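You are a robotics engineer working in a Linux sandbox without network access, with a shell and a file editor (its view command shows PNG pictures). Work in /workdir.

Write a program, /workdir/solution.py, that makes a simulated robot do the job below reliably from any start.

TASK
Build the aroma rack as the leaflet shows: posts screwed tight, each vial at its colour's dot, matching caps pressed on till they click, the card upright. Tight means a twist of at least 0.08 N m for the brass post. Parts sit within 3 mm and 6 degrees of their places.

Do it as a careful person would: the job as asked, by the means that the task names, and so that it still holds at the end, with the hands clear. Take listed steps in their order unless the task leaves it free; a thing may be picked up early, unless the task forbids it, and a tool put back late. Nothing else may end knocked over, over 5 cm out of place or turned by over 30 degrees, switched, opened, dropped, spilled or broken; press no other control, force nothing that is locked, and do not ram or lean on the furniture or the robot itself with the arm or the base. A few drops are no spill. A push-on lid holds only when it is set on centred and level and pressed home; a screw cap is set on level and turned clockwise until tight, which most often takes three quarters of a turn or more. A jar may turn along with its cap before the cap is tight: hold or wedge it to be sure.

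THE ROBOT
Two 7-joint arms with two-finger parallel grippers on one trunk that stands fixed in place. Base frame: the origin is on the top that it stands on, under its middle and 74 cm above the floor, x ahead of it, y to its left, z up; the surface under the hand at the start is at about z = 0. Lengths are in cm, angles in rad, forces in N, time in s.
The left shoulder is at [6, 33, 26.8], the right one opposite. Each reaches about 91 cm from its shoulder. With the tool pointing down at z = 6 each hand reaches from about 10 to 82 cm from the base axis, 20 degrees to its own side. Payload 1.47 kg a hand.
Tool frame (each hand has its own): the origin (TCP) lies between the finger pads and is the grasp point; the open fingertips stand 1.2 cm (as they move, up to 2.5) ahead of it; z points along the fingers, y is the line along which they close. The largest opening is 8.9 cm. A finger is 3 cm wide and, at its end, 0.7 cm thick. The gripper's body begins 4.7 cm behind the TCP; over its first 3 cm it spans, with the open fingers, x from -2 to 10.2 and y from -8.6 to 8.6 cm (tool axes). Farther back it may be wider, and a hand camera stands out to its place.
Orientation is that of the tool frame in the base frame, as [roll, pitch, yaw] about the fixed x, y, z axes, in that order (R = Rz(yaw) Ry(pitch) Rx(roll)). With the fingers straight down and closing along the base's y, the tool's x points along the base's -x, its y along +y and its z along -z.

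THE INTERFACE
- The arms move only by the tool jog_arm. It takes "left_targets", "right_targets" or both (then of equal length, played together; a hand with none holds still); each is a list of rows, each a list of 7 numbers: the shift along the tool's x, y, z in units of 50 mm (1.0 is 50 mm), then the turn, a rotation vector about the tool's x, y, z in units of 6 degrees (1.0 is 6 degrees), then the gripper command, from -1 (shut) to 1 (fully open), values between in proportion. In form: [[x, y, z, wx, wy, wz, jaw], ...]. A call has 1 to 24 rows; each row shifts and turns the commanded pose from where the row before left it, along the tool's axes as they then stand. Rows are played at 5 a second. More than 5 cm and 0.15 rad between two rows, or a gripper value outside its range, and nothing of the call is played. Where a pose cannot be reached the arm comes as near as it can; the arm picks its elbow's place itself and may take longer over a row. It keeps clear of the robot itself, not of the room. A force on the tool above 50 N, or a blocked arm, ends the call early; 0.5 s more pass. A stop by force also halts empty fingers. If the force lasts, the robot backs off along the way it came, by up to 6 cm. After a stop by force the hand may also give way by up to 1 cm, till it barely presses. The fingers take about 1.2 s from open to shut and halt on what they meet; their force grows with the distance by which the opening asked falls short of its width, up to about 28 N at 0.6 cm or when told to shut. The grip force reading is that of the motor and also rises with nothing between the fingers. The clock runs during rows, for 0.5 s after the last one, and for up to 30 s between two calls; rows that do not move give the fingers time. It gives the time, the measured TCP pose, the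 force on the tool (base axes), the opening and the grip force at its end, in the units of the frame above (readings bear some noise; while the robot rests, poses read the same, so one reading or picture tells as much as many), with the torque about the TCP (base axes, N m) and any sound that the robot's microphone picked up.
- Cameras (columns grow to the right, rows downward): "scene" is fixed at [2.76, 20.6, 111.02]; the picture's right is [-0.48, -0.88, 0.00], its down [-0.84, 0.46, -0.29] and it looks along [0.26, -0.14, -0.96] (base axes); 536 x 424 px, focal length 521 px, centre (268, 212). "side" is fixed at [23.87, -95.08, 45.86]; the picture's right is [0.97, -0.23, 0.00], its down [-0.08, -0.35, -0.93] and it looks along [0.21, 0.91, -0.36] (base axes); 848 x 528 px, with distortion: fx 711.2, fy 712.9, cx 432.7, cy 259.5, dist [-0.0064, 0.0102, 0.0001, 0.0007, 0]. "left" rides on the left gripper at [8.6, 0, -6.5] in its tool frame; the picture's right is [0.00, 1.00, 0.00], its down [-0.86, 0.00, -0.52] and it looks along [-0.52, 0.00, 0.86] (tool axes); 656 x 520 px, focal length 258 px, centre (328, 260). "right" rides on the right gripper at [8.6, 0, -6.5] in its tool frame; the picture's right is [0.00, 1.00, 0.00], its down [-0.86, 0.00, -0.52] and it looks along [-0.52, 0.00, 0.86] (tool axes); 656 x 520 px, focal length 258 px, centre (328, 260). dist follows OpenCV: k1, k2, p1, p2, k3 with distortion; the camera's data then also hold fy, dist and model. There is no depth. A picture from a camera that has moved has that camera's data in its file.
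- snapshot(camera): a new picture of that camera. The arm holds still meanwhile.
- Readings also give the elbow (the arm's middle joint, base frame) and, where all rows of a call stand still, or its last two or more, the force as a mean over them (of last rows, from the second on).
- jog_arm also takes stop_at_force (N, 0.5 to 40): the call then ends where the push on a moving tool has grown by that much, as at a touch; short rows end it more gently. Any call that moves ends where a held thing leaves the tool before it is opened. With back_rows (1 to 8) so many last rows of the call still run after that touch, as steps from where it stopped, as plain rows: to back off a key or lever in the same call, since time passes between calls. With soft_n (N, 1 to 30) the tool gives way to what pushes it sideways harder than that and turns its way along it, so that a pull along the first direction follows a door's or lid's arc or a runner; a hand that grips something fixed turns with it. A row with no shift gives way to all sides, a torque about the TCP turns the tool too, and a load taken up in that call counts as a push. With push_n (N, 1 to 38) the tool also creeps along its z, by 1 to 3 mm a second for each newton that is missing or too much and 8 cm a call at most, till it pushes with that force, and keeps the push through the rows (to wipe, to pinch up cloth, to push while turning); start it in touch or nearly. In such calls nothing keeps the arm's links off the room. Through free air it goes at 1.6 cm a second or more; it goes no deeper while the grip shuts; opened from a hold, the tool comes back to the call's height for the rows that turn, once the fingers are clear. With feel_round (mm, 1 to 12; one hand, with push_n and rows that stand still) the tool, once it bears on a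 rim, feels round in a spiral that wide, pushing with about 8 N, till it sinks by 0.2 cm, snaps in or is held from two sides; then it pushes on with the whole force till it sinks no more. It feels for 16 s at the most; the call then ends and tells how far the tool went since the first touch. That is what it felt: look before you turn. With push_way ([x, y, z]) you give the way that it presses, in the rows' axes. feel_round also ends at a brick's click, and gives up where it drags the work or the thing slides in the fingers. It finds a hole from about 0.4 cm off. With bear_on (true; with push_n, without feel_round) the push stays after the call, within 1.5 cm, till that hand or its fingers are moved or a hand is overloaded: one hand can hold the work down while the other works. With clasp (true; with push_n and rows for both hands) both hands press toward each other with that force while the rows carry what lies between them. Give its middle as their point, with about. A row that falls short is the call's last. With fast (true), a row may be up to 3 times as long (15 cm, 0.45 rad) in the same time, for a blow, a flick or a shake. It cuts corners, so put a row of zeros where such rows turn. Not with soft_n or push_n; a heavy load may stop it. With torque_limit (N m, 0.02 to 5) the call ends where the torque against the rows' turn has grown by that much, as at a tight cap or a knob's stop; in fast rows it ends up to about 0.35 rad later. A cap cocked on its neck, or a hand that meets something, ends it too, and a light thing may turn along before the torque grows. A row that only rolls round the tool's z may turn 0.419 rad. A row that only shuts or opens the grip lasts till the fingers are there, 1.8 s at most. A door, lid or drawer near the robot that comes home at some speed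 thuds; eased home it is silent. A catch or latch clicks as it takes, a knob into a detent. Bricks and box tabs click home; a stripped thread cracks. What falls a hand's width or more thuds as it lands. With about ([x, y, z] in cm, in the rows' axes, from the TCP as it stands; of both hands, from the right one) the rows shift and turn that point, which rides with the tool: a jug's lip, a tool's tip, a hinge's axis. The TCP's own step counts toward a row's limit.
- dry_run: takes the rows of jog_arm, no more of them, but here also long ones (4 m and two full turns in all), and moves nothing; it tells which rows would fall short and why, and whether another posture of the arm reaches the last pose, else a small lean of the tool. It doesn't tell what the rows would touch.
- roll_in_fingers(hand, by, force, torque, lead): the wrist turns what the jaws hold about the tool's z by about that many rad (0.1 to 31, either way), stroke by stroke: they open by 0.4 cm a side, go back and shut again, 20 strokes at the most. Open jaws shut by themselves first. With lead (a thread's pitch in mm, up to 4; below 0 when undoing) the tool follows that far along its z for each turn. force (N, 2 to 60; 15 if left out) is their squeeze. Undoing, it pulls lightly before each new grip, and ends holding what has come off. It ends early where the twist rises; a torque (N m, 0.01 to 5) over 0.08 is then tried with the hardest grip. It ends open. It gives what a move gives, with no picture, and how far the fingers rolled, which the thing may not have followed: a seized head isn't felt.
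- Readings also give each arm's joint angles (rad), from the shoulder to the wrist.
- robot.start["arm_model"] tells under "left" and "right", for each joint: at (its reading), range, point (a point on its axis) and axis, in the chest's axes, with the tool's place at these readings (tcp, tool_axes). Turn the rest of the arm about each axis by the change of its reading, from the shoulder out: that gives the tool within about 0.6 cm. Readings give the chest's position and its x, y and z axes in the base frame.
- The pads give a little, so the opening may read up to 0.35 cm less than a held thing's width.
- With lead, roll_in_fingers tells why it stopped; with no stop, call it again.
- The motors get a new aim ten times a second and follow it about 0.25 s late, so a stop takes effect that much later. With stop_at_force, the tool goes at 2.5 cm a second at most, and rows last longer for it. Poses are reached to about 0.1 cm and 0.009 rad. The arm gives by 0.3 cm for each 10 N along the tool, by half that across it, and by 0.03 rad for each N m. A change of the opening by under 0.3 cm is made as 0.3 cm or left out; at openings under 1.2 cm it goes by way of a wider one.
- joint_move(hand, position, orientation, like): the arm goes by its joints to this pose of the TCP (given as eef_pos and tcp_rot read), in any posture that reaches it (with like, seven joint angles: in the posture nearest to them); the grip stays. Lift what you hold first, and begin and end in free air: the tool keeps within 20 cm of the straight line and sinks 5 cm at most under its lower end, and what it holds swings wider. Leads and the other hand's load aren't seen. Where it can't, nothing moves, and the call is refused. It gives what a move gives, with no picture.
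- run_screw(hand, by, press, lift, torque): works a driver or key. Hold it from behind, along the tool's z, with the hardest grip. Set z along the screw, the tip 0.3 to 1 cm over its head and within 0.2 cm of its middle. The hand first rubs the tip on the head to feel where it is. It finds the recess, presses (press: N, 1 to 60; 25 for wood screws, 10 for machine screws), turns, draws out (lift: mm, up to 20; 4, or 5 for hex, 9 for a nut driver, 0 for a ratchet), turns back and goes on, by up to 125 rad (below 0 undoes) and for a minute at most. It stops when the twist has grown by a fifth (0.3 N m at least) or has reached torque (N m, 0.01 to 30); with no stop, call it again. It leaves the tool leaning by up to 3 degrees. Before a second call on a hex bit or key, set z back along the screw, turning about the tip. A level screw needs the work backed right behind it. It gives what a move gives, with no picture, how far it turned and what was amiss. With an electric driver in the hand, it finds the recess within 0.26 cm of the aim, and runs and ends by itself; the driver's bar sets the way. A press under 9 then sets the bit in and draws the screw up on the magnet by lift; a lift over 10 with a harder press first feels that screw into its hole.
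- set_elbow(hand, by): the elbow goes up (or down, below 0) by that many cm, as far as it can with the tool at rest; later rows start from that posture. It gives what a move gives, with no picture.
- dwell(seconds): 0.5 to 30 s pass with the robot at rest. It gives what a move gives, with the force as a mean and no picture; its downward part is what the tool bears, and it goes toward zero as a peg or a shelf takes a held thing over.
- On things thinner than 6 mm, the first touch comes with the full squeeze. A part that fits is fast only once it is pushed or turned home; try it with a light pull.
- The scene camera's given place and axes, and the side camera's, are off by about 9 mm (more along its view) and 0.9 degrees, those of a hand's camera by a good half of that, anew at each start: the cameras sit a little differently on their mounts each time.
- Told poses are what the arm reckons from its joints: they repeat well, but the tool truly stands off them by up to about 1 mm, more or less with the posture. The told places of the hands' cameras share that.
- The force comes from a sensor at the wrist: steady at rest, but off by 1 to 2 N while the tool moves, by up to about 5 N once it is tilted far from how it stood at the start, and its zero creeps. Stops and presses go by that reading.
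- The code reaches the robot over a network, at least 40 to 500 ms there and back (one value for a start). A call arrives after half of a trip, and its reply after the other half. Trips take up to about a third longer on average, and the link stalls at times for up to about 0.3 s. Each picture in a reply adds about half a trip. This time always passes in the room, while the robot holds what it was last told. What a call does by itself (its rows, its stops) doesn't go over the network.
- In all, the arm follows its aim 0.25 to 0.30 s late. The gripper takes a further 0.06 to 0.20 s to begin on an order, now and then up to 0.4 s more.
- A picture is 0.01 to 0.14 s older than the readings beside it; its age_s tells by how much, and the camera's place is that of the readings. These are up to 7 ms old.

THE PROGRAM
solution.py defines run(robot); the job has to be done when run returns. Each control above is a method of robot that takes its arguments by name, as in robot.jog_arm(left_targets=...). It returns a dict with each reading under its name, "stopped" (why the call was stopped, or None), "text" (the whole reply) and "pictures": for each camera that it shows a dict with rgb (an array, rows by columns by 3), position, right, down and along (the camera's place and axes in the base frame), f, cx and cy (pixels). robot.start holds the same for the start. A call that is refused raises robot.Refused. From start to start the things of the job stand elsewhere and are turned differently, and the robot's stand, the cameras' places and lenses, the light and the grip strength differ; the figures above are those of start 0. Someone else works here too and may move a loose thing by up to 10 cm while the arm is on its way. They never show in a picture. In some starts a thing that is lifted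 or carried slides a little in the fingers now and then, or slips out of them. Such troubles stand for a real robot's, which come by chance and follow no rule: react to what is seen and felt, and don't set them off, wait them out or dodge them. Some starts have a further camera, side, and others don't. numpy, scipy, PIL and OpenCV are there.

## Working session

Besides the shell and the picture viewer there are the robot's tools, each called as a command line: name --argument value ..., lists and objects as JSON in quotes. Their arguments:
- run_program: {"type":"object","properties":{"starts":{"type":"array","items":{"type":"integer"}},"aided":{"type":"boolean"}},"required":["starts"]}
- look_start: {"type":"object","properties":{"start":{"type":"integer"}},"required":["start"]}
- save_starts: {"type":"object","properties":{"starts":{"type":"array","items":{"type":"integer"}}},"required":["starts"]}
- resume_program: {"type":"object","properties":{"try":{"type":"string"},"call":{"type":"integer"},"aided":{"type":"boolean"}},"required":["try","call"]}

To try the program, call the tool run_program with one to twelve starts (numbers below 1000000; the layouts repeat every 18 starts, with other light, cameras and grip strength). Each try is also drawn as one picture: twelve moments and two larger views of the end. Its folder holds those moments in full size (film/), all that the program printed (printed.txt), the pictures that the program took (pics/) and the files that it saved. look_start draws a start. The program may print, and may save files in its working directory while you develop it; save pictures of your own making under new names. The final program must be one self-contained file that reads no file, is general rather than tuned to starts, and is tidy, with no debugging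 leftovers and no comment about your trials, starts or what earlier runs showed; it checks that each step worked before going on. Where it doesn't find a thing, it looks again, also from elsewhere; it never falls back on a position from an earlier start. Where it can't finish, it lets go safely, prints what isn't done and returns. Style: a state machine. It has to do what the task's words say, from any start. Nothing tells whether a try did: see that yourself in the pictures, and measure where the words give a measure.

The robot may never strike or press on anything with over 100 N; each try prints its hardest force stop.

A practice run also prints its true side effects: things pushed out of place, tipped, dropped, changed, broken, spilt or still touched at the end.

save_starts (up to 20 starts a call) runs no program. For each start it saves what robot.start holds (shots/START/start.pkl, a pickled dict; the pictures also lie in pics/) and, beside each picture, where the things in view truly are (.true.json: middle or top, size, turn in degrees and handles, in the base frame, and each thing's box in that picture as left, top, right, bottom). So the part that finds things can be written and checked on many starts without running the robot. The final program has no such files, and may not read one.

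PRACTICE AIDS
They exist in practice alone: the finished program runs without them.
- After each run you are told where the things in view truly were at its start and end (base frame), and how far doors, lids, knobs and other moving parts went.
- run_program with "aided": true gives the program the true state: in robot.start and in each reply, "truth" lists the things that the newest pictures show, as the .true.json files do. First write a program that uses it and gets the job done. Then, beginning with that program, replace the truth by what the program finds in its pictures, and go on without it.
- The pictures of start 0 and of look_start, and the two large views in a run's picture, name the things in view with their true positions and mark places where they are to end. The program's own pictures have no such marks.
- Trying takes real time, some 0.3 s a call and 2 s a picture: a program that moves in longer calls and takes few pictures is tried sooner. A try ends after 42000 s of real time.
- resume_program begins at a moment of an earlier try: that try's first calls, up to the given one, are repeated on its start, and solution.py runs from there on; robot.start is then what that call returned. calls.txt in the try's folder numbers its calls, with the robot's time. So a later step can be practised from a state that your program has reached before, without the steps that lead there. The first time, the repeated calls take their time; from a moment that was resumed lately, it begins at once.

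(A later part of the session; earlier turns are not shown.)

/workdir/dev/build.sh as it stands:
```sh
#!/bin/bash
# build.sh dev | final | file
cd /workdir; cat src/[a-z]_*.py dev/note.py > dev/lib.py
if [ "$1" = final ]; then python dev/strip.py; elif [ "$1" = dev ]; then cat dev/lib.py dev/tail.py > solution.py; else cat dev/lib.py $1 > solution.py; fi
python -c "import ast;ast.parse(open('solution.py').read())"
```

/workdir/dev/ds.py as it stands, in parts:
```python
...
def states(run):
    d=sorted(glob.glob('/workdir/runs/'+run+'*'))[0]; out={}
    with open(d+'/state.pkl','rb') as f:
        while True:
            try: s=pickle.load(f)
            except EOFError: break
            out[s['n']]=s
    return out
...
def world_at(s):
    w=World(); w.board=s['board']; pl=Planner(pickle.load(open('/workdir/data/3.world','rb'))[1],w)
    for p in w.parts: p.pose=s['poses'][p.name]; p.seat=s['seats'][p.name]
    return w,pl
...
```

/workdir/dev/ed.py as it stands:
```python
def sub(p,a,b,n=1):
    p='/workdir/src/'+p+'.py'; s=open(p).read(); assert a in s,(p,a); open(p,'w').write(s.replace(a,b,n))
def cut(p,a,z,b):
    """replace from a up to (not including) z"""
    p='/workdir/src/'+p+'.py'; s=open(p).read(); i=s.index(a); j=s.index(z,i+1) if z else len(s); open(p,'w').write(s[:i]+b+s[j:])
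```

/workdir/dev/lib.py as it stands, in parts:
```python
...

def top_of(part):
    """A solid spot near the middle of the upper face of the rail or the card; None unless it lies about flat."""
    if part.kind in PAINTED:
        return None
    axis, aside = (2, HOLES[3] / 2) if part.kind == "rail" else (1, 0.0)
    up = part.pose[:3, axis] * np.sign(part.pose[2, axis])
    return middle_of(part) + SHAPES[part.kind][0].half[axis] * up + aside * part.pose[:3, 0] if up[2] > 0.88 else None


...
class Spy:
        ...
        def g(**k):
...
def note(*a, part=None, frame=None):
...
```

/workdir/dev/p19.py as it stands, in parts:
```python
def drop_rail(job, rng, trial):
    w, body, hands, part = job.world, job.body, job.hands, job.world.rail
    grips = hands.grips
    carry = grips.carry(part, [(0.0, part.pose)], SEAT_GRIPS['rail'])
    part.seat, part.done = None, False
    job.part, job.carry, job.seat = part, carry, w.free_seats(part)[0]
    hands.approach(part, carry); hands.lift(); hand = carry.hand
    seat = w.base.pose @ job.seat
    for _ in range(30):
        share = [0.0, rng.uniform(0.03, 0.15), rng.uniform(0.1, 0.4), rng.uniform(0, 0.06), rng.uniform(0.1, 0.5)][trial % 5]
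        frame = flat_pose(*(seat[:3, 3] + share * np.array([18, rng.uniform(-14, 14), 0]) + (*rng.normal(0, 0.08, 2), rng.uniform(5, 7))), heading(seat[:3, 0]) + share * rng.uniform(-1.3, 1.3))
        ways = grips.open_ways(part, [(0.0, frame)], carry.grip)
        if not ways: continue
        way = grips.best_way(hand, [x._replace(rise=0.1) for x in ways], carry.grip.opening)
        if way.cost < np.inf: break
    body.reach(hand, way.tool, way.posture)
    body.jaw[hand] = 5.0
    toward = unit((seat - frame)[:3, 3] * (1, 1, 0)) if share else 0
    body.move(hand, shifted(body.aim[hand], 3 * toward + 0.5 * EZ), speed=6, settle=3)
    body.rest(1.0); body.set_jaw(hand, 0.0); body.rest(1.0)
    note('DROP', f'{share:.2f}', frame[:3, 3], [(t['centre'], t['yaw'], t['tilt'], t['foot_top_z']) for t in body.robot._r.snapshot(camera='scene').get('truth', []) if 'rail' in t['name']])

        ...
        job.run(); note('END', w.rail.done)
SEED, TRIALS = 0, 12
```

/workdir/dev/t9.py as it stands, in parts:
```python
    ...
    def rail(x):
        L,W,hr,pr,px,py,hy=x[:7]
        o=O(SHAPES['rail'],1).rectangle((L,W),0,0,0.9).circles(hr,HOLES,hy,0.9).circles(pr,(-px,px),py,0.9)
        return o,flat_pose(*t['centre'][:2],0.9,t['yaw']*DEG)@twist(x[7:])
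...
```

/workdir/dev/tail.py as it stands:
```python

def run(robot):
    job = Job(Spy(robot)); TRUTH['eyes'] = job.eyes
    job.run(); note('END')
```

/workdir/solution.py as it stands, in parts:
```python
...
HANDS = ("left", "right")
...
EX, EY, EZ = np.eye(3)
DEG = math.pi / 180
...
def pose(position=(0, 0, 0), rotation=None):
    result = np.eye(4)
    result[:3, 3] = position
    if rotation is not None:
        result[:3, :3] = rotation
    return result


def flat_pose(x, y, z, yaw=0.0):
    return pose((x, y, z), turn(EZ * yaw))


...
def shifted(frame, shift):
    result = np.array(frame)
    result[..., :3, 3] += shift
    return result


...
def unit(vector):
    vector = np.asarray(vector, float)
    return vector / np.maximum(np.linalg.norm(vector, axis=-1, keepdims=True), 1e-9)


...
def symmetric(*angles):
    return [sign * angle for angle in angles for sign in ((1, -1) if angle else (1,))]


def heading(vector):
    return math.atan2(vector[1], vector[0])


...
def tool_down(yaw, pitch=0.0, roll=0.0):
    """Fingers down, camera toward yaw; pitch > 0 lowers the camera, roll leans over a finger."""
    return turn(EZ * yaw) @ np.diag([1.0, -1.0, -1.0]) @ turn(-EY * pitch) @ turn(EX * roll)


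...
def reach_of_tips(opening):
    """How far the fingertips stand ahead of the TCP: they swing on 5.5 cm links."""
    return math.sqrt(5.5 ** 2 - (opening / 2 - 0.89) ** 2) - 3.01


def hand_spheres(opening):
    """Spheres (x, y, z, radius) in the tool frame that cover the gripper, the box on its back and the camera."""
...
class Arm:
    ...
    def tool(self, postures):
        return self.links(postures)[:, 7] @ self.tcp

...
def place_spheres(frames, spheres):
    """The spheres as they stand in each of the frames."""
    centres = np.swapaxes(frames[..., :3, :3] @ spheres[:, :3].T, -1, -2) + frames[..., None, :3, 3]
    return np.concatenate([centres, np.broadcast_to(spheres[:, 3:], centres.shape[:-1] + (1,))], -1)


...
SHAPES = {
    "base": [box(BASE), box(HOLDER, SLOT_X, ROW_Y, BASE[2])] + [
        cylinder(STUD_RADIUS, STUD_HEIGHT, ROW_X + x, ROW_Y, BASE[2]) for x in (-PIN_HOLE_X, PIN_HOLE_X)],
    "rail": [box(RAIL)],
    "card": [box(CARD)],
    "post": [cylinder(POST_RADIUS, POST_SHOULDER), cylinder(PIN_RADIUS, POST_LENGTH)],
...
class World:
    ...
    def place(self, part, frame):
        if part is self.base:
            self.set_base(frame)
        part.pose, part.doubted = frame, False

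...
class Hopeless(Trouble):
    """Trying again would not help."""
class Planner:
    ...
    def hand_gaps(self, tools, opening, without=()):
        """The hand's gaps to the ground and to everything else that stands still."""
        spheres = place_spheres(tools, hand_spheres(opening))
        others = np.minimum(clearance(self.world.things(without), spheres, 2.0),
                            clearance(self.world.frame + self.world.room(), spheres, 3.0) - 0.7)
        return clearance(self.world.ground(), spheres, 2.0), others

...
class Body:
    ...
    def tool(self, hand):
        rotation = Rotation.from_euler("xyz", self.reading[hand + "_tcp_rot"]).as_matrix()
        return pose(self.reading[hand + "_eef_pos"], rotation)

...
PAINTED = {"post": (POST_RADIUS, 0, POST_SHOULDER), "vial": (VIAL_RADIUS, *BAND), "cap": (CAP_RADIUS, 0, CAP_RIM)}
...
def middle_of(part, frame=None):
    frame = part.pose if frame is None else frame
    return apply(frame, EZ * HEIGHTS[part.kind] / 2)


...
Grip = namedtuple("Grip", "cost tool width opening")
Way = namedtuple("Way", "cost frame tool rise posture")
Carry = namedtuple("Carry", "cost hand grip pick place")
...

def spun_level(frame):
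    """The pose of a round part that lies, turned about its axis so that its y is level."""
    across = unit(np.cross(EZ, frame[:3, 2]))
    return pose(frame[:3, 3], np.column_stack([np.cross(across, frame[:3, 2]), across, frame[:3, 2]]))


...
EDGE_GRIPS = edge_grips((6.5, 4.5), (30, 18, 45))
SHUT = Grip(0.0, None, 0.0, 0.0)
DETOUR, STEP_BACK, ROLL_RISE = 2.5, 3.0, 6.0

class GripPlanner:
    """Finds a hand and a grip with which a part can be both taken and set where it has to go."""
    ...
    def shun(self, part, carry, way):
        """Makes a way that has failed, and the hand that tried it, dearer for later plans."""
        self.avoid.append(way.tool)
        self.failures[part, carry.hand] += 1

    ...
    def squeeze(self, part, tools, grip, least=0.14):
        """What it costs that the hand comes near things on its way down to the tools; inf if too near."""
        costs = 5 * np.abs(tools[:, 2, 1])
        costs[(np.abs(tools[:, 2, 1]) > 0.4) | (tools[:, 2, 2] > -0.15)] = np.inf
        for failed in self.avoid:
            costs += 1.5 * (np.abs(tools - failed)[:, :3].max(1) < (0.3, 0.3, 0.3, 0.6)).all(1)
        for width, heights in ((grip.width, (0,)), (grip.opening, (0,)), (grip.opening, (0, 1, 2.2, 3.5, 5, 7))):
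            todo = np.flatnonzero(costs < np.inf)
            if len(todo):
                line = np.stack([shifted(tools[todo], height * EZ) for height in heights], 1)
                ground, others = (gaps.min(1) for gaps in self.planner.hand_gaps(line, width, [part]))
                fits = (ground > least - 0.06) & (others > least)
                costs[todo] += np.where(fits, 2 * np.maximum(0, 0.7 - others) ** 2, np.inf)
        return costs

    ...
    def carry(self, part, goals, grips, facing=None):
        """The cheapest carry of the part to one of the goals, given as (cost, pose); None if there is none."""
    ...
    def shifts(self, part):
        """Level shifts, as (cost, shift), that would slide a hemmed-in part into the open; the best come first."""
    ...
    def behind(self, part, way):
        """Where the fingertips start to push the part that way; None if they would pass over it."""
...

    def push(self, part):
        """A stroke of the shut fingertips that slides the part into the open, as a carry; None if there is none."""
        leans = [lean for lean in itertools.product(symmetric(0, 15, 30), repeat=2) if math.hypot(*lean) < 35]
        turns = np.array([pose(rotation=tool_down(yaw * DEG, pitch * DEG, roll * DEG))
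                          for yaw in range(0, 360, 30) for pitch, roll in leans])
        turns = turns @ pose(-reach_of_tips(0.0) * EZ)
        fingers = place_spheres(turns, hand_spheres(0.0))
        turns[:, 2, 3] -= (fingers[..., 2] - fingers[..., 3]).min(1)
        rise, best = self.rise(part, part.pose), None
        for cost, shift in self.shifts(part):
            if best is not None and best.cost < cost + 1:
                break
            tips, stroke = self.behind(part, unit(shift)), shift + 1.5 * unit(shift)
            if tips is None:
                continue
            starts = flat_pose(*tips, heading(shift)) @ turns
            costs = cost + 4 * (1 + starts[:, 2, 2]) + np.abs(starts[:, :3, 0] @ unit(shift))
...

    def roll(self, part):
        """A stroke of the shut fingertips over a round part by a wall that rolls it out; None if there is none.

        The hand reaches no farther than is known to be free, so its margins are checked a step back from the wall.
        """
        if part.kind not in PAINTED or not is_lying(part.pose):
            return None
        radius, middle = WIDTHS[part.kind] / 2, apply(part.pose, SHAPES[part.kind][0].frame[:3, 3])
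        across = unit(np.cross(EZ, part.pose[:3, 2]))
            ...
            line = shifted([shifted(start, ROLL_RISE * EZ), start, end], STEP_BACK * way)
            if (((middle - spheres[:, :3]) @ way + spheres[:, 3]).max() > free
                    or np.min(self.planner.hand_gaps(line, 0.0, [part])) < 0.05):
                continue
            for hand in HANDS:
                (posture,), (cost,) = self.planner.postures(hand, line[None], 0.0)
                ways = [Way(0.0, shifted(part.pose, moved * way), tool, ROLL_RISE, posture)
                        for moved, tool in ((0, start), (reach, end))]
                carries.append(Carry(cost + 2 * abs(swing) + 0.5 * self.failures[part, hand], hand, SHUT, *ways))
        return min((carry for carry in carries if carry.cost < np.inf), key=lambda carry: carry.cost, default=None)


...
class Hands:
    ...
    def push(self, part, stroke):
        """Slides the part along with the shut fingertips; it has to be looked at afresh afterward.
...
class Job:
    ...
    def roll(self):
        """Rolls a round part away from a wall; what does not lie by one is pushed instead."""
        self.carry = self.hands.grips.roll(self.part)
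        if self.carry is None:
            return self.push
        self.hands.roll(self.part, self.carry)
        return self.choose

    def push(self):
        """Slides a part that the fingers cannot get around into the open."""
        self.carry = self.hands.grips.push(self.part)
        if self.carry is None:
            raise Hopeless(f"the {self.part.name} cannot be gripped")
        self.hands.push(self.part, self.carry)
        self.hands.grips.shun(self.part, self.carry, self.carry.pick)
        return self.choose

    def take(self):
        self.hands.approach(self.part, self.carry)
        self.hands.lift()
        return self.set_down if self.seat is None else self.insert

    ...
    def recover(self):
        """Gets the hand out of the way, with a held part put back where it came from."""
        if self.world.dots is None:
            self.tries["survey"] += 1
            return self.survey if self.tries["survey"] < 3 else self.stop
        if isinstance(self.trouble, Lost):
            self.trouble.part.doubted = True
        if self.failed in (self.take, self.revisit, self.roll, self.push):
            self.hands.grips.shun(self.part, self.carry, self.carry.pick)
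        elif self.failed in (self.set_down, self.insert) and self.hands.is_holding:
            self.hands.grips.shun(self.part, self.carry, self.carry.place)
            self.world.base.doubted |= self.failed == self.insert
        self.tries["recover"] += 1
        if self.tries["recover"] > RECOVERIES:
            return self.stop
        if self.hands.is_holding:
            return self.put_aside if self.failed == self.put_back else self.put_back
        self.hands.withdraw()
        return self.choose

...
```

```bash
cd /workdir/dev && python - <<'EOF'
from ed import *
cut('i_grip','def top_of(part):','def spun_level','''def top_spots(part):
    """Solid spots on the upper face of the rail or the card, middle first; none unless the part lies about flat."""
    axis, asides = (2, symmetric(2.2, 6.6, 11.0)) if part.kind == "rail" else (1, (0.0,))
    up = part.pose[:3, axis] * np.sign(part.pose[2, axis])
    if part.kind in PAINTED or up[2] < 0.88:
        return []
    return [middle_of(part) + SHAPES[part.kind][0].half[axis] * up + aside * part.pose[:3, 0] for aside in asides]


''')
sub('i_grip','''SHUT = Grip(0.0, None, 0.0, 0.0)
''','''# The shut fingertips slide a part along by lying on top of it or by standing behind it.
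ON_TOP, BEHIND = Grip(0.0, None, 0.0, 0.0), Grip(1.0, None, 0.0, 0.0)
''')
cut('i_grip','''    def push(self, part):''','''    def roll(self, part):''','''    def strokes(self, part):
        """The ways to slide the part into the open, as (cost, grip, fingertips' start, shift); the best come first."""
        options = []
        for cost, shift in self.shifts(part):
            options += [(cost + 0.3 * rank, ON_TOP, tips, shift) for rank, tips in enumerate(top_spots(part))]
            tips = self.behind(part, unit(shift))
            options += [] if tips is None else [(cost + BEHIND.cost, BEHIND, tips, shift)]
        return sorted(options, key=lambda option: option[0])

    def slide(self, part):
        """A stroke of the shut fingertips that slides the part into the open, as a carry; None if there is none."""
        leans = [lean for lean in itertools.product(symmetric(0, 15, 30), repeat=2) if math.hypot(*lean) < 35]
        turns = np.array([pose(rotation=tool_down(yaw * DEG, pitch * DEG, roll * DEG))
                          for yaw in range(0, 360, 30) for pitch, roll in leans])
        turns = turns @ pose(-reach_of_tips(0.0) * EZ)
        fingers = place_spheres(turns, hand_spheres(0.0))
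        lowest = fingers[np.arange(len(turns)), (fingers[..., 2] - fingers[..., 3]).argmin(1)]
        turns[:, 2, 3] -= lowest[:, 2] - lowest[:, 3]
        rise, best = self.rise(part, part.pose), None
        for cost, grip, tips, shift in self.strokes(part):
            if best is not None and best.cost < cost + 1:
                break
            starts, stroke = flat_pose(*tips, heading(shift)) @ turns, shift + 1.5 * unit(shift) * (grip is BEHIND)
            costs = cost + 4 * (1 + starts[:, 2, 2]) + np.abs(starts[:, :3, 0] @ unit(shift))
            for failed in self.avoid:
                costs += 1.5 * (np.linalg.norm(starts[:, :3, 3] - failed[:3, 3], axis=1) < 1.5)
            steps = [(height * EZ, [part] if grip is ON_TOP else []) for height in (0, 1.5, 3, 5, 7)]
            steps += [(share * stroke + height * EZ, [part]) for share in np.linspace(1, 0.1, 10) for height in (0, 4)]
            for step, without in steps:
                todo = np.flatnonzero(costs < np.inf)
                if len(todo):
                    gaps = np.min(self.planner.hand_gaps(shifted(starts[todo], step), 0.0, without), 0)
                    costs[todo[gaps < 0.15]] = np.inf
            todo = np.argsort(costs)[:min(60, np.isfinite(costs).sum())]
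            lines = np.stack([shifted(starts[todo], step)
                              for step in (rise * EZ, 0, stroke / 2, stroke, stroke + rise * EZ)], 1)
            for hand in HANDS if len(todo) else ():
                postures, strain = self.planner.postures(hand, lines, 0.0)
                strain += costs[todo] + 0.5 * self.failures[part, hand]
                index = np.argmin(strain)
                if strain[index] < (np.inf if best is None else best.cost):
                    ways = [Way(0.0, shifted(part.pose, moved), lines[index, row], rise, postures[index])
                            for moved, row in ((0, 1), (shift, 3))]
                    best = Carry(strain[index], hand, grip, *ways)
        return best

''')
sub('i_grip','''        lowest = fingers[np.arange(len(turns)), (fingers[..., 2] - fingers[..., 3]).argmin(1)]
        turns[:, 2, 3] -= lowest[:, 2] - lowest[:, 3]
''','''        turns[:, 2, 3] -= (fingers[..., 2] - fingers[..., 3]).min(1)
''')
sub('i_grip','''            for failed in self.avoid:
                costs += 1.5 * (np.linalg.norm(starts[:, :3, 3] - failed[:3, 3], axis=1) < 1.5)
''','''            costs += 6 * np.abs(starts[:, 2, 0]) * (grip is ON_TOP)
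            for failed in self.avoid:
                costs += 1.5 * (np.linalg.norm(starts[:, :3, 3] - failed[:3, 3], axis=1) < 1.5)
''')
sub('i_grip','hand, SHUT, *ways))','hand, ON_TOP, *ways))')
cut('z_job','''    def push(self):''','''    def take(self):''','''    def slide(self):
        """Slides a part that the fingers cannot get around into the open."""
        self.carry = self.hands.grips.slide(self.part)
        if self.carry is None:
            raise Hopeless(f"the {self.part.name} cannot be gripped")
        note("PUSH", self.part.name, self.carry.hand, self.carry.grip is ON_TOP, self.carry.cost, (self.carry.place.frame - self.part.pose)[:3, 3])
        stroke = self.hands.draw if self.carry.grip is ON_TOP else self.hands.push
        stroke(self.part, self.carry)
        self.hands.grips.shun(self.part, self.carry, self.carry.pick)
        return self.choose

''')
sub('z_job','return self.push','return self.slide')
sub('z_job','is pushed instead','is slid instead')
sub('z_job','self.roll, self.push)','self.roll, self.slide)')
EOF
cd .. && dev/build.sh dev > /dev/null; cp data/final_060.py solution.py; grep -n "\.push\|SHUT\b" src/*.py; cd dev; python - <<'EOF'
from ds import *
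for run,ns in (('063',(32,300,303,307,310,313,316,318)),('064',(99,102))):
  S=states(run)
  for n in ns:
    w,pl=world_at(S[n]); g=GripPlanner(pl); t=time.time()
    c=g.slide(w.rail); print(n,w.rail.pose[:3,3],'   ->',None if c is None else (c.hand,c.grip is ON_TOP,round(c.cost,2),(c.place.frame-w.rail.pose)[:3,3],c.pick.tool[:3,3],c.pick.tool[:3,2]),round(time.time()-t,1))
EOF
grep -n "" ../runs/064*/calls.txt | sed -n '1,3p;560,600p' | tr '\n' ';'
```

```text
src/z_job.py:121:        stroke = self.hands.draw if self.carry.grip is ON_TOP else self.hands.push
32 [ 9.73 -3.21  0.  ]    -> ('right', False, np.float64(-0.07), array([ 0.19, -4.  ,  0.  ]), array([ 9.51, 13.77,  3.06]), array([-0.24, -0.27, -0.93])) 2.9
300 [13.21 -2.58  0.75]    -> ('left', True, np.float64(0.45), array([-3.52, -1.9 ,  0.  ]), array([12.77, -9.17,  4.03]), array([ 0.,  0., -1.])) 3.3
303 [13.3   0.6   0.76]    -> ('right', True, np.float64(0.24), array([-3.39,  2.12,  0.  ]), array([12.99,  7.75,  4.19]), array([ 0.12, -0.23, -0.97])) 3.0
307 [11.74 -1.63  0.  ]    -> ('right', True, np.float64(0.44), array([-1.98, -3.47,  0.  ]), array([12.8 , -3.22,  3.3 ]), array([-0.43, -0.25, -0.87])) 2.0
310 [11.63 -5.41  0.01]    -> ('left', True, np.float64(0.19), array([-2.02, -3.45,  0.  ]), array([11.93, -8.15,  3.4 ]), array([-0.13,  0.22, -0.97])) 1.5
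313 [11.66 -1.54  0.01]    -> ('left', True, np.float64(0.68), array([-2.03, -3.45,  0.  ]), array([12.24, -4.79,  3.32]), array([-0.25,  0.43, -0.87])) 2.2
316 [11.67  3.    0.03]    -> ('right', True, np.float64(0.12), array([-1.96,  3.49,  0.  ]), array([11.74,  9.6 ,  3.34]), array([ 0.,  0., -1.])) 1.7
318 [11.62 -0.99  0.03]    -> ('right', True, np.float64(0.66), array([-2.04, -3.44,  0.  ]), array([12.36, 11.05,  3.32]), array([-0.25, -0.43, -0.87])) 2.2
99 [26.49 -3.94  0.9 ]    -> ('right', True, np.float64(-3.07), array([ 4.  , -0.13,  0.  ]), array([26.57, -1.74,  4.22]), array([ 0.,  0., -1.])) 0.7
102 [28.02 -0.22  0.91]    -> ('right', True, np.float64(-2.85), array([ 1.89, -3.53,  0.  ]), array([28.09,  1.98,  4.22]), array([ 0.,  0., -1.])) 0.6
1:1 3.7 s joint_move;2:2 7.3 s joint_move;3:3 8.5 s jog_arm;560:560 1190.4 s snapshot;561:561 1192.5 s joint_move;562:562 1194.5 s jog_arm;563:563 1196.3 s dwell;564:564 1198.4 s jog_arm;565:565 1200.2 s dwell;566:566 1200.5 s snapshot;567:567 1202.0 s joint_move;568:568 1204.4 s jog_arm;569:569 1204.7 s snapshot;570:570 1208.0 s joint_move;571:571 1209.3 s jog_arm;572:572 1209.6 s snapshot;573:573 1212.3 s joint_move;574:574 1213.5 s jog_arm;575:575 1213.8 s snapshot;576:576 1217.6 s joint_move;577:577 1218.9 s jog_arm;578:578 1219.2 s snapshot;579:579 1222.2 s joint_move;580:580 1225.5 s joint_move;581:581 1227.6 s jog_arm;582:582 1229.6 s joint_move;583:583 1232.3 s joint_move;584:584 1234.3 s jog_arm;585:585 1234.6 s snapshot;586:586 1240.1 s jog_arm;587:587 1243.9 s jog_arm;588:588 1245.2 s jog_arm;589:589 1247.6 s jog_arm;590:590 1249.5 s joint_move;591:591 1252.0 s jog_arm;592:592 1252.3 s snapshot;593:593 1255.0 s joint_move;594:594 1256.3 s jog_arm;595:595 1256.6 s snapshot;596:596 1262.5 s joint_move;597:597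 1264.2 s joint_move;
```

```bash
cd /workdir; sed -i 's/^SEED, TRIALS = 0, 12/SEED, TRIALS = 1, 14/; s/share = \[0.0, rng.uniform(0.03, 0.15), rng.uniform(0.1, 0.4), rng.uniform(0, 0.06), rng.uniform(0.1, 0.5)\]/share = [rng.uniform(-0.2, -0.05), rng.uniform(0.03, 0.15), rng.uniform(0.1, 0.4), rng.uniform(0, 0.06), rng.uniform(0.15, 0.35)]/; s/toward = unit((seat - frame)\[:3, 3\] \* (1, 1, 0)) if share else 0/toward = unit((seat - frame)[:3, 3] * (1, 1, 0)) * (share > 0)/' dev/p19.py; dev/build.sh dev/p19.py
```

```text
(no output)
```

resume_program --try "064_start516" --call 578 --aided true

```text
start 516: the program ran to its end; ended at 3885 s after 1379 calls; force stops 7, the hardest at 58 N; side effects: aroma rail was dropped, not set down; picture: runs/065_start516/film.png
truly, at the start (base frame, cm): aroma rack base middle [19.5, -6.9, 2.6], turned -90.0 degrees; holed rail middle [38.2, -13.7, 1.4], turned 110.0 degrees; cherry vial middle [27.3, 18.1, 5.8], turned -90.0 degrees; lemon vial middle [24.3, 25.1, 5.8], turned -90.0 degrees; mint vial middle [34.3, 18.2, 5.8], turned -90.0 degrees; violet vial middle [17.3, 25.1, 5.8], turned -90.0 degrees; pepper vial middle [31.3, 25.1, 5.8], turned -90.0 degrees; key card middle [39.4, -34.8, 5.4], turned -90.0 degrees; brass post middle [9.8, 13.9, 0.8], turned 61.0 degrees; brass post middle [19.2, -35.0, 1.7], turned -34.0 degrees; red vial cap middle [24.8, -41.5, 1.8], turned -176.0 degrees; yellow vial cap middle [27.1, -23.0, 1.8], turned -81.0 degrees; green vial cap middle [34.7, -40.1, 1.8], turned -2.0 degrees; purple vial cap middle [34.8, -34.5, 1.8], turned 9.0 degrees; black vial cap middle [17.4, -38.9, 1.8], turned -90.0 degrees; beige work board middle [29.8, -6.9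, 1.6], turned -90.0 degrees
truly, at the end (base frame, cm): aroma rack base middle [19.4, -6.8, 2.6], turned -90.0 degrees; holed rail middle [19.7, -2.7, 7.8], turned 90.0 degrees; cherry vial middle [27.3, 18.1, 5.8], turned -90.0 degrees; lemon vial middle [24.3, 25.1, 5.8], turned -90.0 degrees; mint vial middle [34.3, 18.2, 5.8], turned -90.0 degrees; violet vial middle [17.3, 25.1, 5.8], turned -90.0 degrees; pepper vial middle [31.3, 25.1, 5.8], turned -90.0 degrees; key card middle [39.4, -34.8, 5.4], turned -90.0 degrees; brass post middle [19.7, -15.4, 5.9], turned 144.0 degrees; brass post middle [19.8, 9.8, 5.9], turned 142.0 degrees; red vial cap middle [24.8, -41.5, 1.8], turned -176.0 degrees; yellow vial cap middle [27.1, -23.0, 1.8], turned -81.0 degrees; green vial cap middle [34.7, -40.1, 1.8], turned -2.0 degrees; purple vial cap middle [34.8, -34.5, 1.8], turned 9.0 degrees; black vial cap middle [17.4, -38.9, 1.8], turned -90.0 degrees; beige work board middle [29.9, -6.9, 1.6], turned -90.0 degrees
```

```bash
cd /workdir && cp data/final_060.py solution.py; d=$(ls -d runs/065*); grep -E 'DROP|END|TROUBLE|HARNESS|PUSH|REVISIT|detect rail|PLAN|laid on' $d/log.txt | grep -v 'put_back the rail has slipped' | cut -c1-160
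```

```text
[79 1352s p24] PUSH rail right True -3.01 [ 4.   -0.13  0.  ] 
[85 1387s p25] laid on 0.01 [0.5 0.4 0.4] right joints allow a turn about the tool's z of: [3.665, -2.443] 
[93 1400s p27] PUSH rail left True -2.80 [ 4.   -0.13  0.  ] 
[103 1426s p28] laid on -0.02 [ 0.  -0.3  0.5] left joints allow a turn about the tool's z of: [2.618, -4.189] | stops so far: 1, the hardest at 50 N 
[111 1440s p30] PUSH rail right True -2.02 [ 4.   -0.13  0.  ] 
[120 1466s p31] laid on 0.01 [0.6 0.4 0.2] right joints allow a turn about the tool's z of: [3.665, -2.618] | stops so far: 1, the hardest at 50 N 
[128 1480s p33] PUSH rail left True -1.71 [ 4.   -0.13  0.  ] 
[138 1510s p34] laid on -0.03 [ 0.1 -0.2  0.3] left joints allow a turn about the tool's z of: [3.316, -4.189] | stops so far: 1, the hardest at 50 N 
[146 1524s p36] PUSH rail left True -0.90 [ 4.   -0.13  0.  ] 
[152 1546s p37] laid on -0.03 [ 0.  -0.5 -1.1] left joints allow a turn about the tool's z of: [2.269, -3.665] | stops so far: 1, the hardest at 50 N 
[160 1560s p39] PLAN rail seat right 1.55 0.00 0.27 10.64 
[195 1619s p49] END 
[212 1646s p53] DROP -0.16 [16.89 -2.93 13.86] [([8.8, -1.7, 0.9], 74.0, 5, [0.0, 1.9])] 
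[224 1664s p57] PUSH rail left True 0.72 [-1.08 -3.85  0.  ] 
[233 1690s p58] laid on 0.14 [-0.1 -0.4 -0.7] left joints allow a turn about the tool's z of: [5.061, -2.094] | stops so far: 2, the hardest at 52 N 
[241 1705s p60] PLAN rail seat left 3.63 1.50 0.70 11.43 
[266 1750s p68] END True 
[285 1785s p72] DROP 0.10 [21.54 -4.19 13.2 ] [([25.7, -4.6, 1.4], 88.0, 180, [0.9, 1.8])] 
[297 1803s p76] PUSH rail left True -2.89 [ 7.   -0.21  0.  ] 
[306 1825s p77] laid on -0.02 [-0.4 -0.7 -0.8] left joints allow a turn about the tool's z of: [2.618, -3.665] | stops so far: 2, the hardest at 52 N 
[314 1840s p79] PUSH rail right True -2.09 [ 6.98 -0.56  0.  ] 
[323 1863s p80] laid on -0.00 [0.8 1.  0.7] right joints allow a turn about the tool's z of: [3.665, -2.443] | stops so far: 2, the hardest at 52 N 
[331 1876s p82] PUSH rail left True -1.80 [ 6.98 -0.52  0.  ] 
[340 1902s p83] laid on 0.06 [-0.2 -0.5 -1.2] left joints allow a turn about the tool's z of: [2.094, -4.363] | stops so far: 3, the hardest at 58 N 
[348 1918s p85] PUSH rail right True -1.29 [ 6.98 -0.52  0.  ] 
[357 1943s p86] laid on 0.02 [0.8 1.2 0.7] right joints allow a turn about the tool's z of: [3.665, -2.618] | stops so far: 3, the hardest at 58 N 
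[365 1957s p88] PUSH rail left True -0.99 [ 6.98 -0.53  0.  ] 
[374 1985s p89] laid on -0.02 [-0.5 -0.3 -0.5] left joints allow a turn about the tool's z of: [3.316, -4.189] | stops so far: 3, the hardest at 58 N 
[382 1998s p91] PUSH rail right True -0.19 [ 6.98 -0.52  0.  ] 
[391 2034s p92] laid on -0.00 [0.9 1.2 0.4] right joints allow a turn about the tool's z of: [4.189, -3.316] | stops so far: 3, the hardest at 58 N 
[399 2048s p94] PUSH rail left True 0.11 [ 6.98 -0.55  0.  ] 
[408 2086s p95] laid on -0.03 [-0.3 -0.3 -0.9] left joints allow a turn about the tool's z of: [3.316, -4.189] | stops so far: 3, the hardest at 58 N 
[416 2102s p97] PUSH rail right True 0.68 [ 6.98 -0.55  0.  ] 
[424 2141s p98] laid on 0.11 [-0.3  0.6  1.4] right joints allow a turn about the tool's z of: [2.443, -4.887] | stops so far: 3, the hardest at 58 N 
[432 2156s p100] PLAN rail seat left 4.65 1.20 1.18 10.64 
[458 2203s p108] END True 
[477 2236s p112] DROP 0.31 [25.31 -3.45 13.75] [([26.3, -3.1, 1.4], 91.0, 180, [0.9, 1.8])] 
[490 2255s p116] PUSH rail left True -3.25 [4.   0.07 0.  ] 
[499 2277s p117] laid on 0.00 [ 0.  -0.4 -0.8] left joints allow a turn about the tool's z of: [2.618, -3.665] | stops so far: 3, the hardest at 58 N 
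[507 2292s p119] PUSH rail right True -2.45 [4.   0.05 0.  ] 
[518 2318s p120] laid on 0.01 [0.5 0.8 1.8] right joints allow a turn about the tool's z of: [3.665, -2.269] | stops so far: 3, the hardest at 58 N 
[526 2330s p122] PUSH rail left True -2.15 [4.   0.05 0.  ] 
[536 2357s p123] laid on -0.02 [ 0.1 -0.3 -1. ] left joints allow a turn about the tool's z of: [2.443, -3.665] | stops so far: 4, the hardest at 58 N 
[544 2371s p125] PUSH rail right True -1.35 [4.   0.05 0.  ] 
[553 2398s p126] laid on -0.00 [0.  0.8 1.7] right joints allow a turn about the tool's z of: [3.84, -2.443] | stops so far: 4, the hardest at 58 N 
[561 2412s p128] PUSH rail left True -1.66 [4. 0. 0.] 
[571 2438s p129] laid on 0.10 [-0.2  0.1 -0.3] left joints allow a turn about the tool's z of: [2.094, -4.538] | stops so far: 4, the hardest at 58 N 
[579 2453s p131] PLAN rail seat left 3.15 0.90 0.47 10.64 
[603 2496s p139] END True 
[622 2528s p143] DROP 0.03 [20.44 -2.79 13.5 ] [([28.5, -2.6, 1.4], 91.0, 180, [0.9, 1.8])] 
[634 2547s p147] PLAN rail seat left 0.55 0.00 0.27 10.63 
[660 2596s p155] END True 
[679 2630s p159] DROP 0.29 [24.98 -1.58 12.38] [([24.5, -1.7, 4.6], 68.0, 167, [0.9, 8.2])] 
[692 2653s p163] PLAN rail seat left 0.62 0.00 0.35 7.36 
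[704 2678s p166] TROUBLE take the left hand was stopped: stopped in row 4 (left hand): the held thing left the tool; the commanded pose is now the measured one 
[712 2691s p168] PLAN rail seat left 1.34 0.00 0.57 7.23 
[735 2731s p176] END True 
[754 2763s p180] DROP -0.12 [17.47 -3.95 13.  ] [([11.9, -4.5, 1.0], 88.0, 168, [0.0, 1.9])] 
[766 2782s p184] PLAN rail seat left 5.24 2.40 1.91 11.01 
[792 2829s p192] END True 
[811 2862s p196] DROP 0.09 [21.34 -2.23 13.95] [([29.0, -2.2, 1.4], 86.0, 180, [0.9, 1.8])] 
[823 2881s p200] PLAN rail seat left 0.55 0.00 0.27 10.62 
[850 2929s p208] END True 
[869 2961s p212] DROP 0.11 [21.77 -2.96 13.76] [([9.1, -3.2, 0.5], 92.0, 180, [0.0, 0.9])] 
[881 2980s p216] PUSH rail left True 0.85 [ 0.12 -4.    0.  ] 
[890 3006s p217] laid on 0.01 [-0.3  0.1 -0.8] left joints allow a turn about the tool's z of: [6.283, -0.873] | stops so far: 4, the hardest at 58 N 
[898 3021s p219] PLAN rail seat left 2.65 0.90 0.54 11.52 
[922 3063s p227] END True 
[941 3095s p231] DROP 0.01 [19.85 -2.75 13.83] [([19.5, -2.7, 8.5], 89.0, 176, [7.2, 9.8])] 
[953 3114s p235] PLAN rail seat left 0.77 0.00 0.49 6.00 
[980 3159s p243] END True 
[999 3192s p247] DROP 0.34 [25.94  1.19 13.98] [([26.1, 1.3, 2.8], 103.0, 164, [0.9, 4.7])] 
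[1012 3212s p251] PLAN rail seat left 2.77 0.00 2.50 10.91 
[1038 3262s p259] END True 
[1057 3294s p263] DROP -0.18 [16.65 -2.16 14.03] [([15.8, -2.1, 3.6], 94.0, 180, [3.1, 4.0])] 
[1069 3314s p267] PLAN rail seat left 2.99 0.90 1.37 8.40 
[1095 3364s p275] END True 
[1114 3396s p279] DROP 0.09 [21.38 -3.42 13.9 ] [([29.5, -2.5, 1.4], 89.0, 180, [0.9, 1.8])] 
[1126 3416s p283] PLAN rail seat left 0.55 0.00 0.27 10.62 
[1152 3463s p291] END True 
[1171 3497s p295] DROP 0.13 [22.01 -3.16 13.58] [([26.2, -1.9, 1.4], 93.0, 0, [0.9, 1.8])] 
[1183 3515s p299] PUSH rail left True -3.25 [3.99 0.23 0.  ] 
[1192 3537s p300] laid on -0.03 [ 0.  -0.1 -0.7] left joints allow a turn about the tool's z of: [2.618, -3.491] | stops so far: 4, the hardest at 58 N 
[1200 3551s p302] PUSH rail right True -2.45 [3.99 0.23 0.  ] 
[1209 3575s p303] laid on 0.01 [-0.5 -0.2  1.4] right joints allow a turn about the tool's z of: [3.665, -2.269] | stops so far: 4, the hardest at 58 N 
[1217 3588s p305] PUSH rail left True -2.15 [3.99 0.23 0.  ] 
[1226 3612s p306] laid on -0.04 [-0.1  0.3 -1.3] left joints allow a turn about the tool's z of: [2.443, -3.491] | stops so far: 5, the hardest at 58 N 
[1234 3625s p308] PUSH rail right True -1.34 [3.99 0.23 0.  ] 
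[1243 3651s p309] laid on -0.01 [-0.1 -0.4  1.5] right joints allow a turn about the tool's z of: [3.84, -2.269] | stops so far: 6, the hardest at 58 N 
[1251 3664s p311] PUSH rail left True -1.05 [3.99 0.22 0.  ] 
[1260 3694s p312] laid on -0.03 [-0.2  0.3 -0.4] left joints allow a turn about the tool's z of: [2.443, -3.84] | stops so far: 7, the hardest at 58 N 
[1268 3708s p314] PLAN rail seat left 2.05 0.00 0.27 10.63 
[1291 3751s p322] END True 
[1310 3784s p326] DROP 0.01 [19.93 -2.91 14.12] [([7.7, -2.4, 0.5], 93.0, 0, [0.0, 0.9])] 
[1322 3803s p330] PUSH rail left True 0.11 [ 2.17 -3.36  0.  ] 
[1331 3828s p331] laid on 0.02 [ 0.   0.  -1.3] left joints allow a turn about the tool's z of: [2.618, -4.712] | stops so far: 7, the hardest at 58 N 
[1340 3844s p333] PLAN rail seat left 3.24 1.50 0.30 11.52 
[1363 3884s p341] END True 
```

```bash
cd /workdir; ls; cmp solution.py data/final_060.py && echo same; wc -l src/*.py; ls runs | tail -8
```

```text
data
dev
pics
runs
shots
solution.py
src
start0
v
same
   132 src/a_head.py
   131 src/b_arm.py
   254 src/c_world.py
   185 src/d_plan.py
   151 src/e_body.py
   253 src/f_see.py
   501 src/g_find.py
   235 src/h_eyes.py
   406 src/i_grip.py
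   248 src/j_hands.py
   172 src/k_fit.py
   244 src/z_job.py
  2912 total
060_start521
060_start529
060_start536
061_start516
062_start516
063_start516
064_start516
065_start516
```

```bash
cd /workdir; diff -r data/src_060 src | head -600
```

```text
diff -r data/src_060/b_arm.py src/b_arm.py
19a20,21
> # A shoulder turns no farther than this, which keeps the arm out of the unseen room behind the robot.
> SHOULDER_TURN = 2.3
50a53
>         self.low[0], self.high[0] = -SHOULDER_TURN, SHOULDER_TURN
diff -r data/src_060/c_world.py src/c_world.py
191c191,192
<             if length(off[:2, 3]) < 0.35 and off[2, 3] < 0.7 and tilt(off) < 7 * DEG:
---
>             higher_end = off[2, 3] + SHAPES[part.kind][0].half[0] * abs(off[2, 0])
>             if length(off[:2, 3]) < 0.35 and higher_end < 0.75 and tilt(off) < 7 * DEG:
diff -r data/src_060/d_plan.py src/d_plan.py
18a19,22
> class Blocked(Trouble):
>     """An arm has run into something that was not known to be there."""
> 
> 
diff -r data/src_060/e_body.py src/e_body.py
14c14
<         self.reading, self.heard = robot.start, []
---
>         self.reading, self.heard, self.barred = robot.start, [], []
108c108,110
<             raise Trouble(f"the {hand} arm was stopped: {reply['stopped']}")
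---
>             if "left the tool" in (reply["stopped"] or ""):
>                 raise Trouble(f"the {hand} hand has lost its load")
>             raise Blocked(f"the {hand} arm was stopped: {reply['stopped']}")
111c113,116
<         """Brings the arm into the goal posture by joint moves, each checked from where it starts."""
---
>         """Brings the arm into the goal posture by joint moves, each checked from where it starts.
> 
>         A blocked arm goes back the way it came, and its goal is barred to later looks.
>         """
120c125,130
<             self.swing(hand, posture, None if route else target)
---
>             try:
>                 self.swing(hand, posture, None if route else target)
>             except Blocked:
>                 self.barred.append(planner.arms[hand].tool(goal[None])[0, :3, 3])
>                 self.swing(hand, self.trail[hand].pop())
>                 raise
diff -r data/src_060/g_find.py src/g_find.py
209a210
>     aloft = BOARD_TOP + BASE[2] + POST_LENGTH * np.arange(1, 5) / 4 if any(post.done for post in world.posts) else []
211,212c212,213
<         for floor in (BOARD_TOP, 0.4, 0.0, 2.0, BOARD_TOP + BASE[2]):
<             rings = top.rings(top.edge_field(group, floor + RAIL[2]), HOLE_RADIUS) * free
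---
>         for floor in [BOARD_TOP, 0.4, 0.0, 2.0, BOARD_TOP + BASE[2], *aloft]:
>             rings = top.rings(top.edge_field(group, floor + RAIL[2]), HOLE_RADIUS) * (free | (floor in aloft))
diff -r data/src_060/h_eyes.py src/h_eyes.py
11c11
< NOOKS = ((2, -20), (4, -46), (-6, -32), (14, -52), (12, -24), (12, 0), (34, -52), (54, -20), (54, 0))
---
> NOOKS = ((2, -20), (4, -46), (14, -52), (12, -24), (12, 0), (34, -52), (54, -20), (54, 0))
45c45,46
<         free = np.flatnonzero(np.min(self.planner.hand_gaps(tools, OPEN), 0) > 1.9)
---
>         apart = [np.linalg.norm(tools[:, :3, 3] - place, axis=1) - 3 for place in body.barred]
>         free = np.flatnonzero(np.min([*self.planner.hand_gaps(tools, OPEN), *apart], 0) > 1.9)
219c220
<             for distances in ((26, 30), (26, 30), (20, 26, 32)):
---
>             for distances in ((26, 30), (26, 30), (23, 28, 33)):
diff -r data/src_060/i_grip.py src/i_grip.py
90a91,99
> def top_spots(part):
>     """Solid spots on the upper face of the rail or the card, middle first; none unless the part lies about flat."""
>     axis, asides = (2, symmetric(2.2, 6.6, 11.0)) if part.kind == "rail" else (1, (0.0,))
>     up = part.pose[:3, axis] * np.sign(part.pose[2, axis])
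>     if part.kind in PAINTED or up[2] < 0.88:
>         return []
>     return [middle_of(part) + SHAPES[part.kind][0].half[axis] * up + aside * part.pose[:3, 0] for aside in asides]
> 
> 
120c129,130
< SHUT = Grip(0.0, None, 0.0, 0.0)
---
> # The shut fingertips slide a part along by lying on top of it or by standing behind it.
> ON_TOP, BEHIND = Grip(0.0, None, 0.0, 0.0), Grip(1.0, None, 0.0, 0.0)
288c298
<         if part.kind == "card" or (part.kind in PAINTED and not is_lying(frame)):
---
>         if part.kind not in PAINTED or not is_lying(frame):
301c311,312
<                 options.append((cost + 10 * graze + 0.12 * far - self.room_for(part, path[-1:], 4.0)[0], far * way))
---
>                 cost += 10 * graze + 0.12 * far + 3 * (part is world.rail and not self.frees_rail(path[-1]))
>                 options.append((cost - self.room_for(part, path[-1:], 4.0)[0], far * way))
303a315,319
>     def frees_rail(self, frame):
>         """Whether the fingers would get around the rail if it lay flat at this place."""
>         flat = flat_pose(*frame[:2, 3], float(self.world.floor(frame[:3, 3])), heading(frame[:3, 0]))
>         return any(self.open_ways(self.world.rail, [(0.0, flat)], grip) for grip in SEAT_GRIPS["rail"])
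> 
306c322
<         body, middle = place_spheres(part.pose, COVERS[part.kind]), middle_of(part)
---
>         body = place_spheres(part.pose, COVERS[part.kind])
310,311d325
<         if part.kind == "card":
<             tips = middle + (tips - middle) @ way * way
316c330,339
<     def push(self, part):
---
>     def strokes(self, part):
>         """The ways to slide the part into the open, as (cost, grip, fingertips' start, shift); the best come first."""
>         options = []
>         for cost, shift in self.shifts(part):
>             options += [(cost + 0.3 * rank, ON_TOP, tips, shift) for rank, tips in enumerate(top_spots(part))]
>             tips = self.behind(part, unit(shift))
>             options += [] if tips is None else [(cost + BEHIND.cost, BEHIND, tips, shift)]
>         return sorted(options, key=lambda option: option[0])
> 
>     def slide(self, part):
325c348
<         for cost, shift in self.shifts(part):
---
>         for cost, grip, tips, shift in self.strokes(part):
328,331c351
<             tips, stroke = self.behind(part, unit(shift)), shift + 1.5 * unit(shift)
<             if tips is None:
<                 continue
<             starts = flat_pose(*tips, heading(shift)) @ turns
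---
>             starts, stroke = flat_pose(*tips, heading(shift)) @ turns, shift + 1.5 * unit(shift) * (grip is BEHIND)
332a353
>             costs += 6 * np.abs(starts[:, 2, 0]) * (grip is ON_TOP)
335c356
<             steps = [(height * EZ, ()) for height in (0, 1.5, 3, 5, 7)]
---
>             steps = [(height * EZ, [part] if grip is ON_TOP else []) for height in (0, 1.5, 3, 5, 7)]
352c373
<                     best = Carry(strain[index], hand, SHUT, *ways)
---
>                     best = Carry(strain[index], hand, grip, *ways)
384c405
<                 carries.append(Carry(cost + 2 * abs(swing) + 0.5 * self.failures[part, hand], hand, SHUT, *ways))
---
>                 carries.append(Carry(cost + 2 * abs(swing) + 0.5 * self.failures[part, hand], hand, ON_TOP, *ways))
diff -r data/src_060/j_hands.py src/j_hands.py
214,215c214,215
<     def roll(self, part, stroke):
<         """Lays the shut fingertips lightly on a round part and draws them back, so that it rolls along."""
---
>     def draw(self, part, stroke):
>         """Lays the shut fingertips lightly on the part and draws them along, so that it rolls or slides with them."""
218c218
<         self.poise(part, stroke, STEP_BACK * way)
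---
>         self.poise(part, stroke, STEP_BACK * way * (part.kind in PAINTED))
231,234c231
<         """Slides the part along with the shut fingertips; it has to be looked at afresh afterward.
< 
<         The card's edge is so low that the fingertips first have to feel where the ground is.
<         """
---
>         """Slides the part along with the shut fingertips; it has to be looked at afresh afterward."""
239,242d235
<         if part.kind == "card" and body.planner.hand_gaps(way.tool[None], 0.0)[0][0] < 0.35:
<             body.move(hand, shifted(body.aim[hand], -0.7 * EZ), speed=1, stop_at_force=TOUCH / 2)
<             note("ground", (body.tool(hand) - way.tool)[:3, 3], body.force(hand), sound(body))
<             body.go(hand, shifted(body.aim[hand], 0.1 * EZ), speed=1)
diff -r data/src_060/z_job.py src/z_job.py
58c58,59
<         A post across the board's edge would roll away at the least nudge, so it is made safe first.
---
>         A missing part is sought first, since the hands could run into it. A post across the board's edge would roll
>         away at the least nudge, so it is made safe next.
62a64
>         unsure.sort(key=lambda part: part.pose is not None)
105c107
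<         """Rolls a round part away from a wall; what does not lie by one is pushed instead."""
---
>         """Rolls a round part away from a wall; what does not lie by one is slid instead."""
108c110
<             return self.push
---
>             return self.slide
110c112
<         self.hands.roll(self.part, self.carry)
---
>         self.hands.draw(self.part, self.carry)
113c115
<     def push(self):
---
>     def slide(self):
115c117
<         self.carry = self.hands.grips.push(self.part)
---
>         self.carry = self.hands.grips.slide(self.part)
118,119c120,122
<         note("PUSH", self.part.name, self.carry.hand, self.carry.cost, (self.carry.place.frame - self.part.pose)[:3, 3])
<         self.hands.push(self.part, self.carry)
---
>         note("PUSH", self.part.name, self.carry.hand, self.carry.grip is ON_TOP, self.carry.cost, (self.carry.place.frame - self.part.pose)[:3, 3])
>         stroke = self.hands.draw if self.carry.grip is ON_TOP else self.hands.push
>         stroke(self.part, self.carry)
189c192
<         if self.failed in (self.take, self.revisit, self.roll, self.push):
---
>         if self.failed in (self.take, self.revisit, self.roll, self.slide):
```

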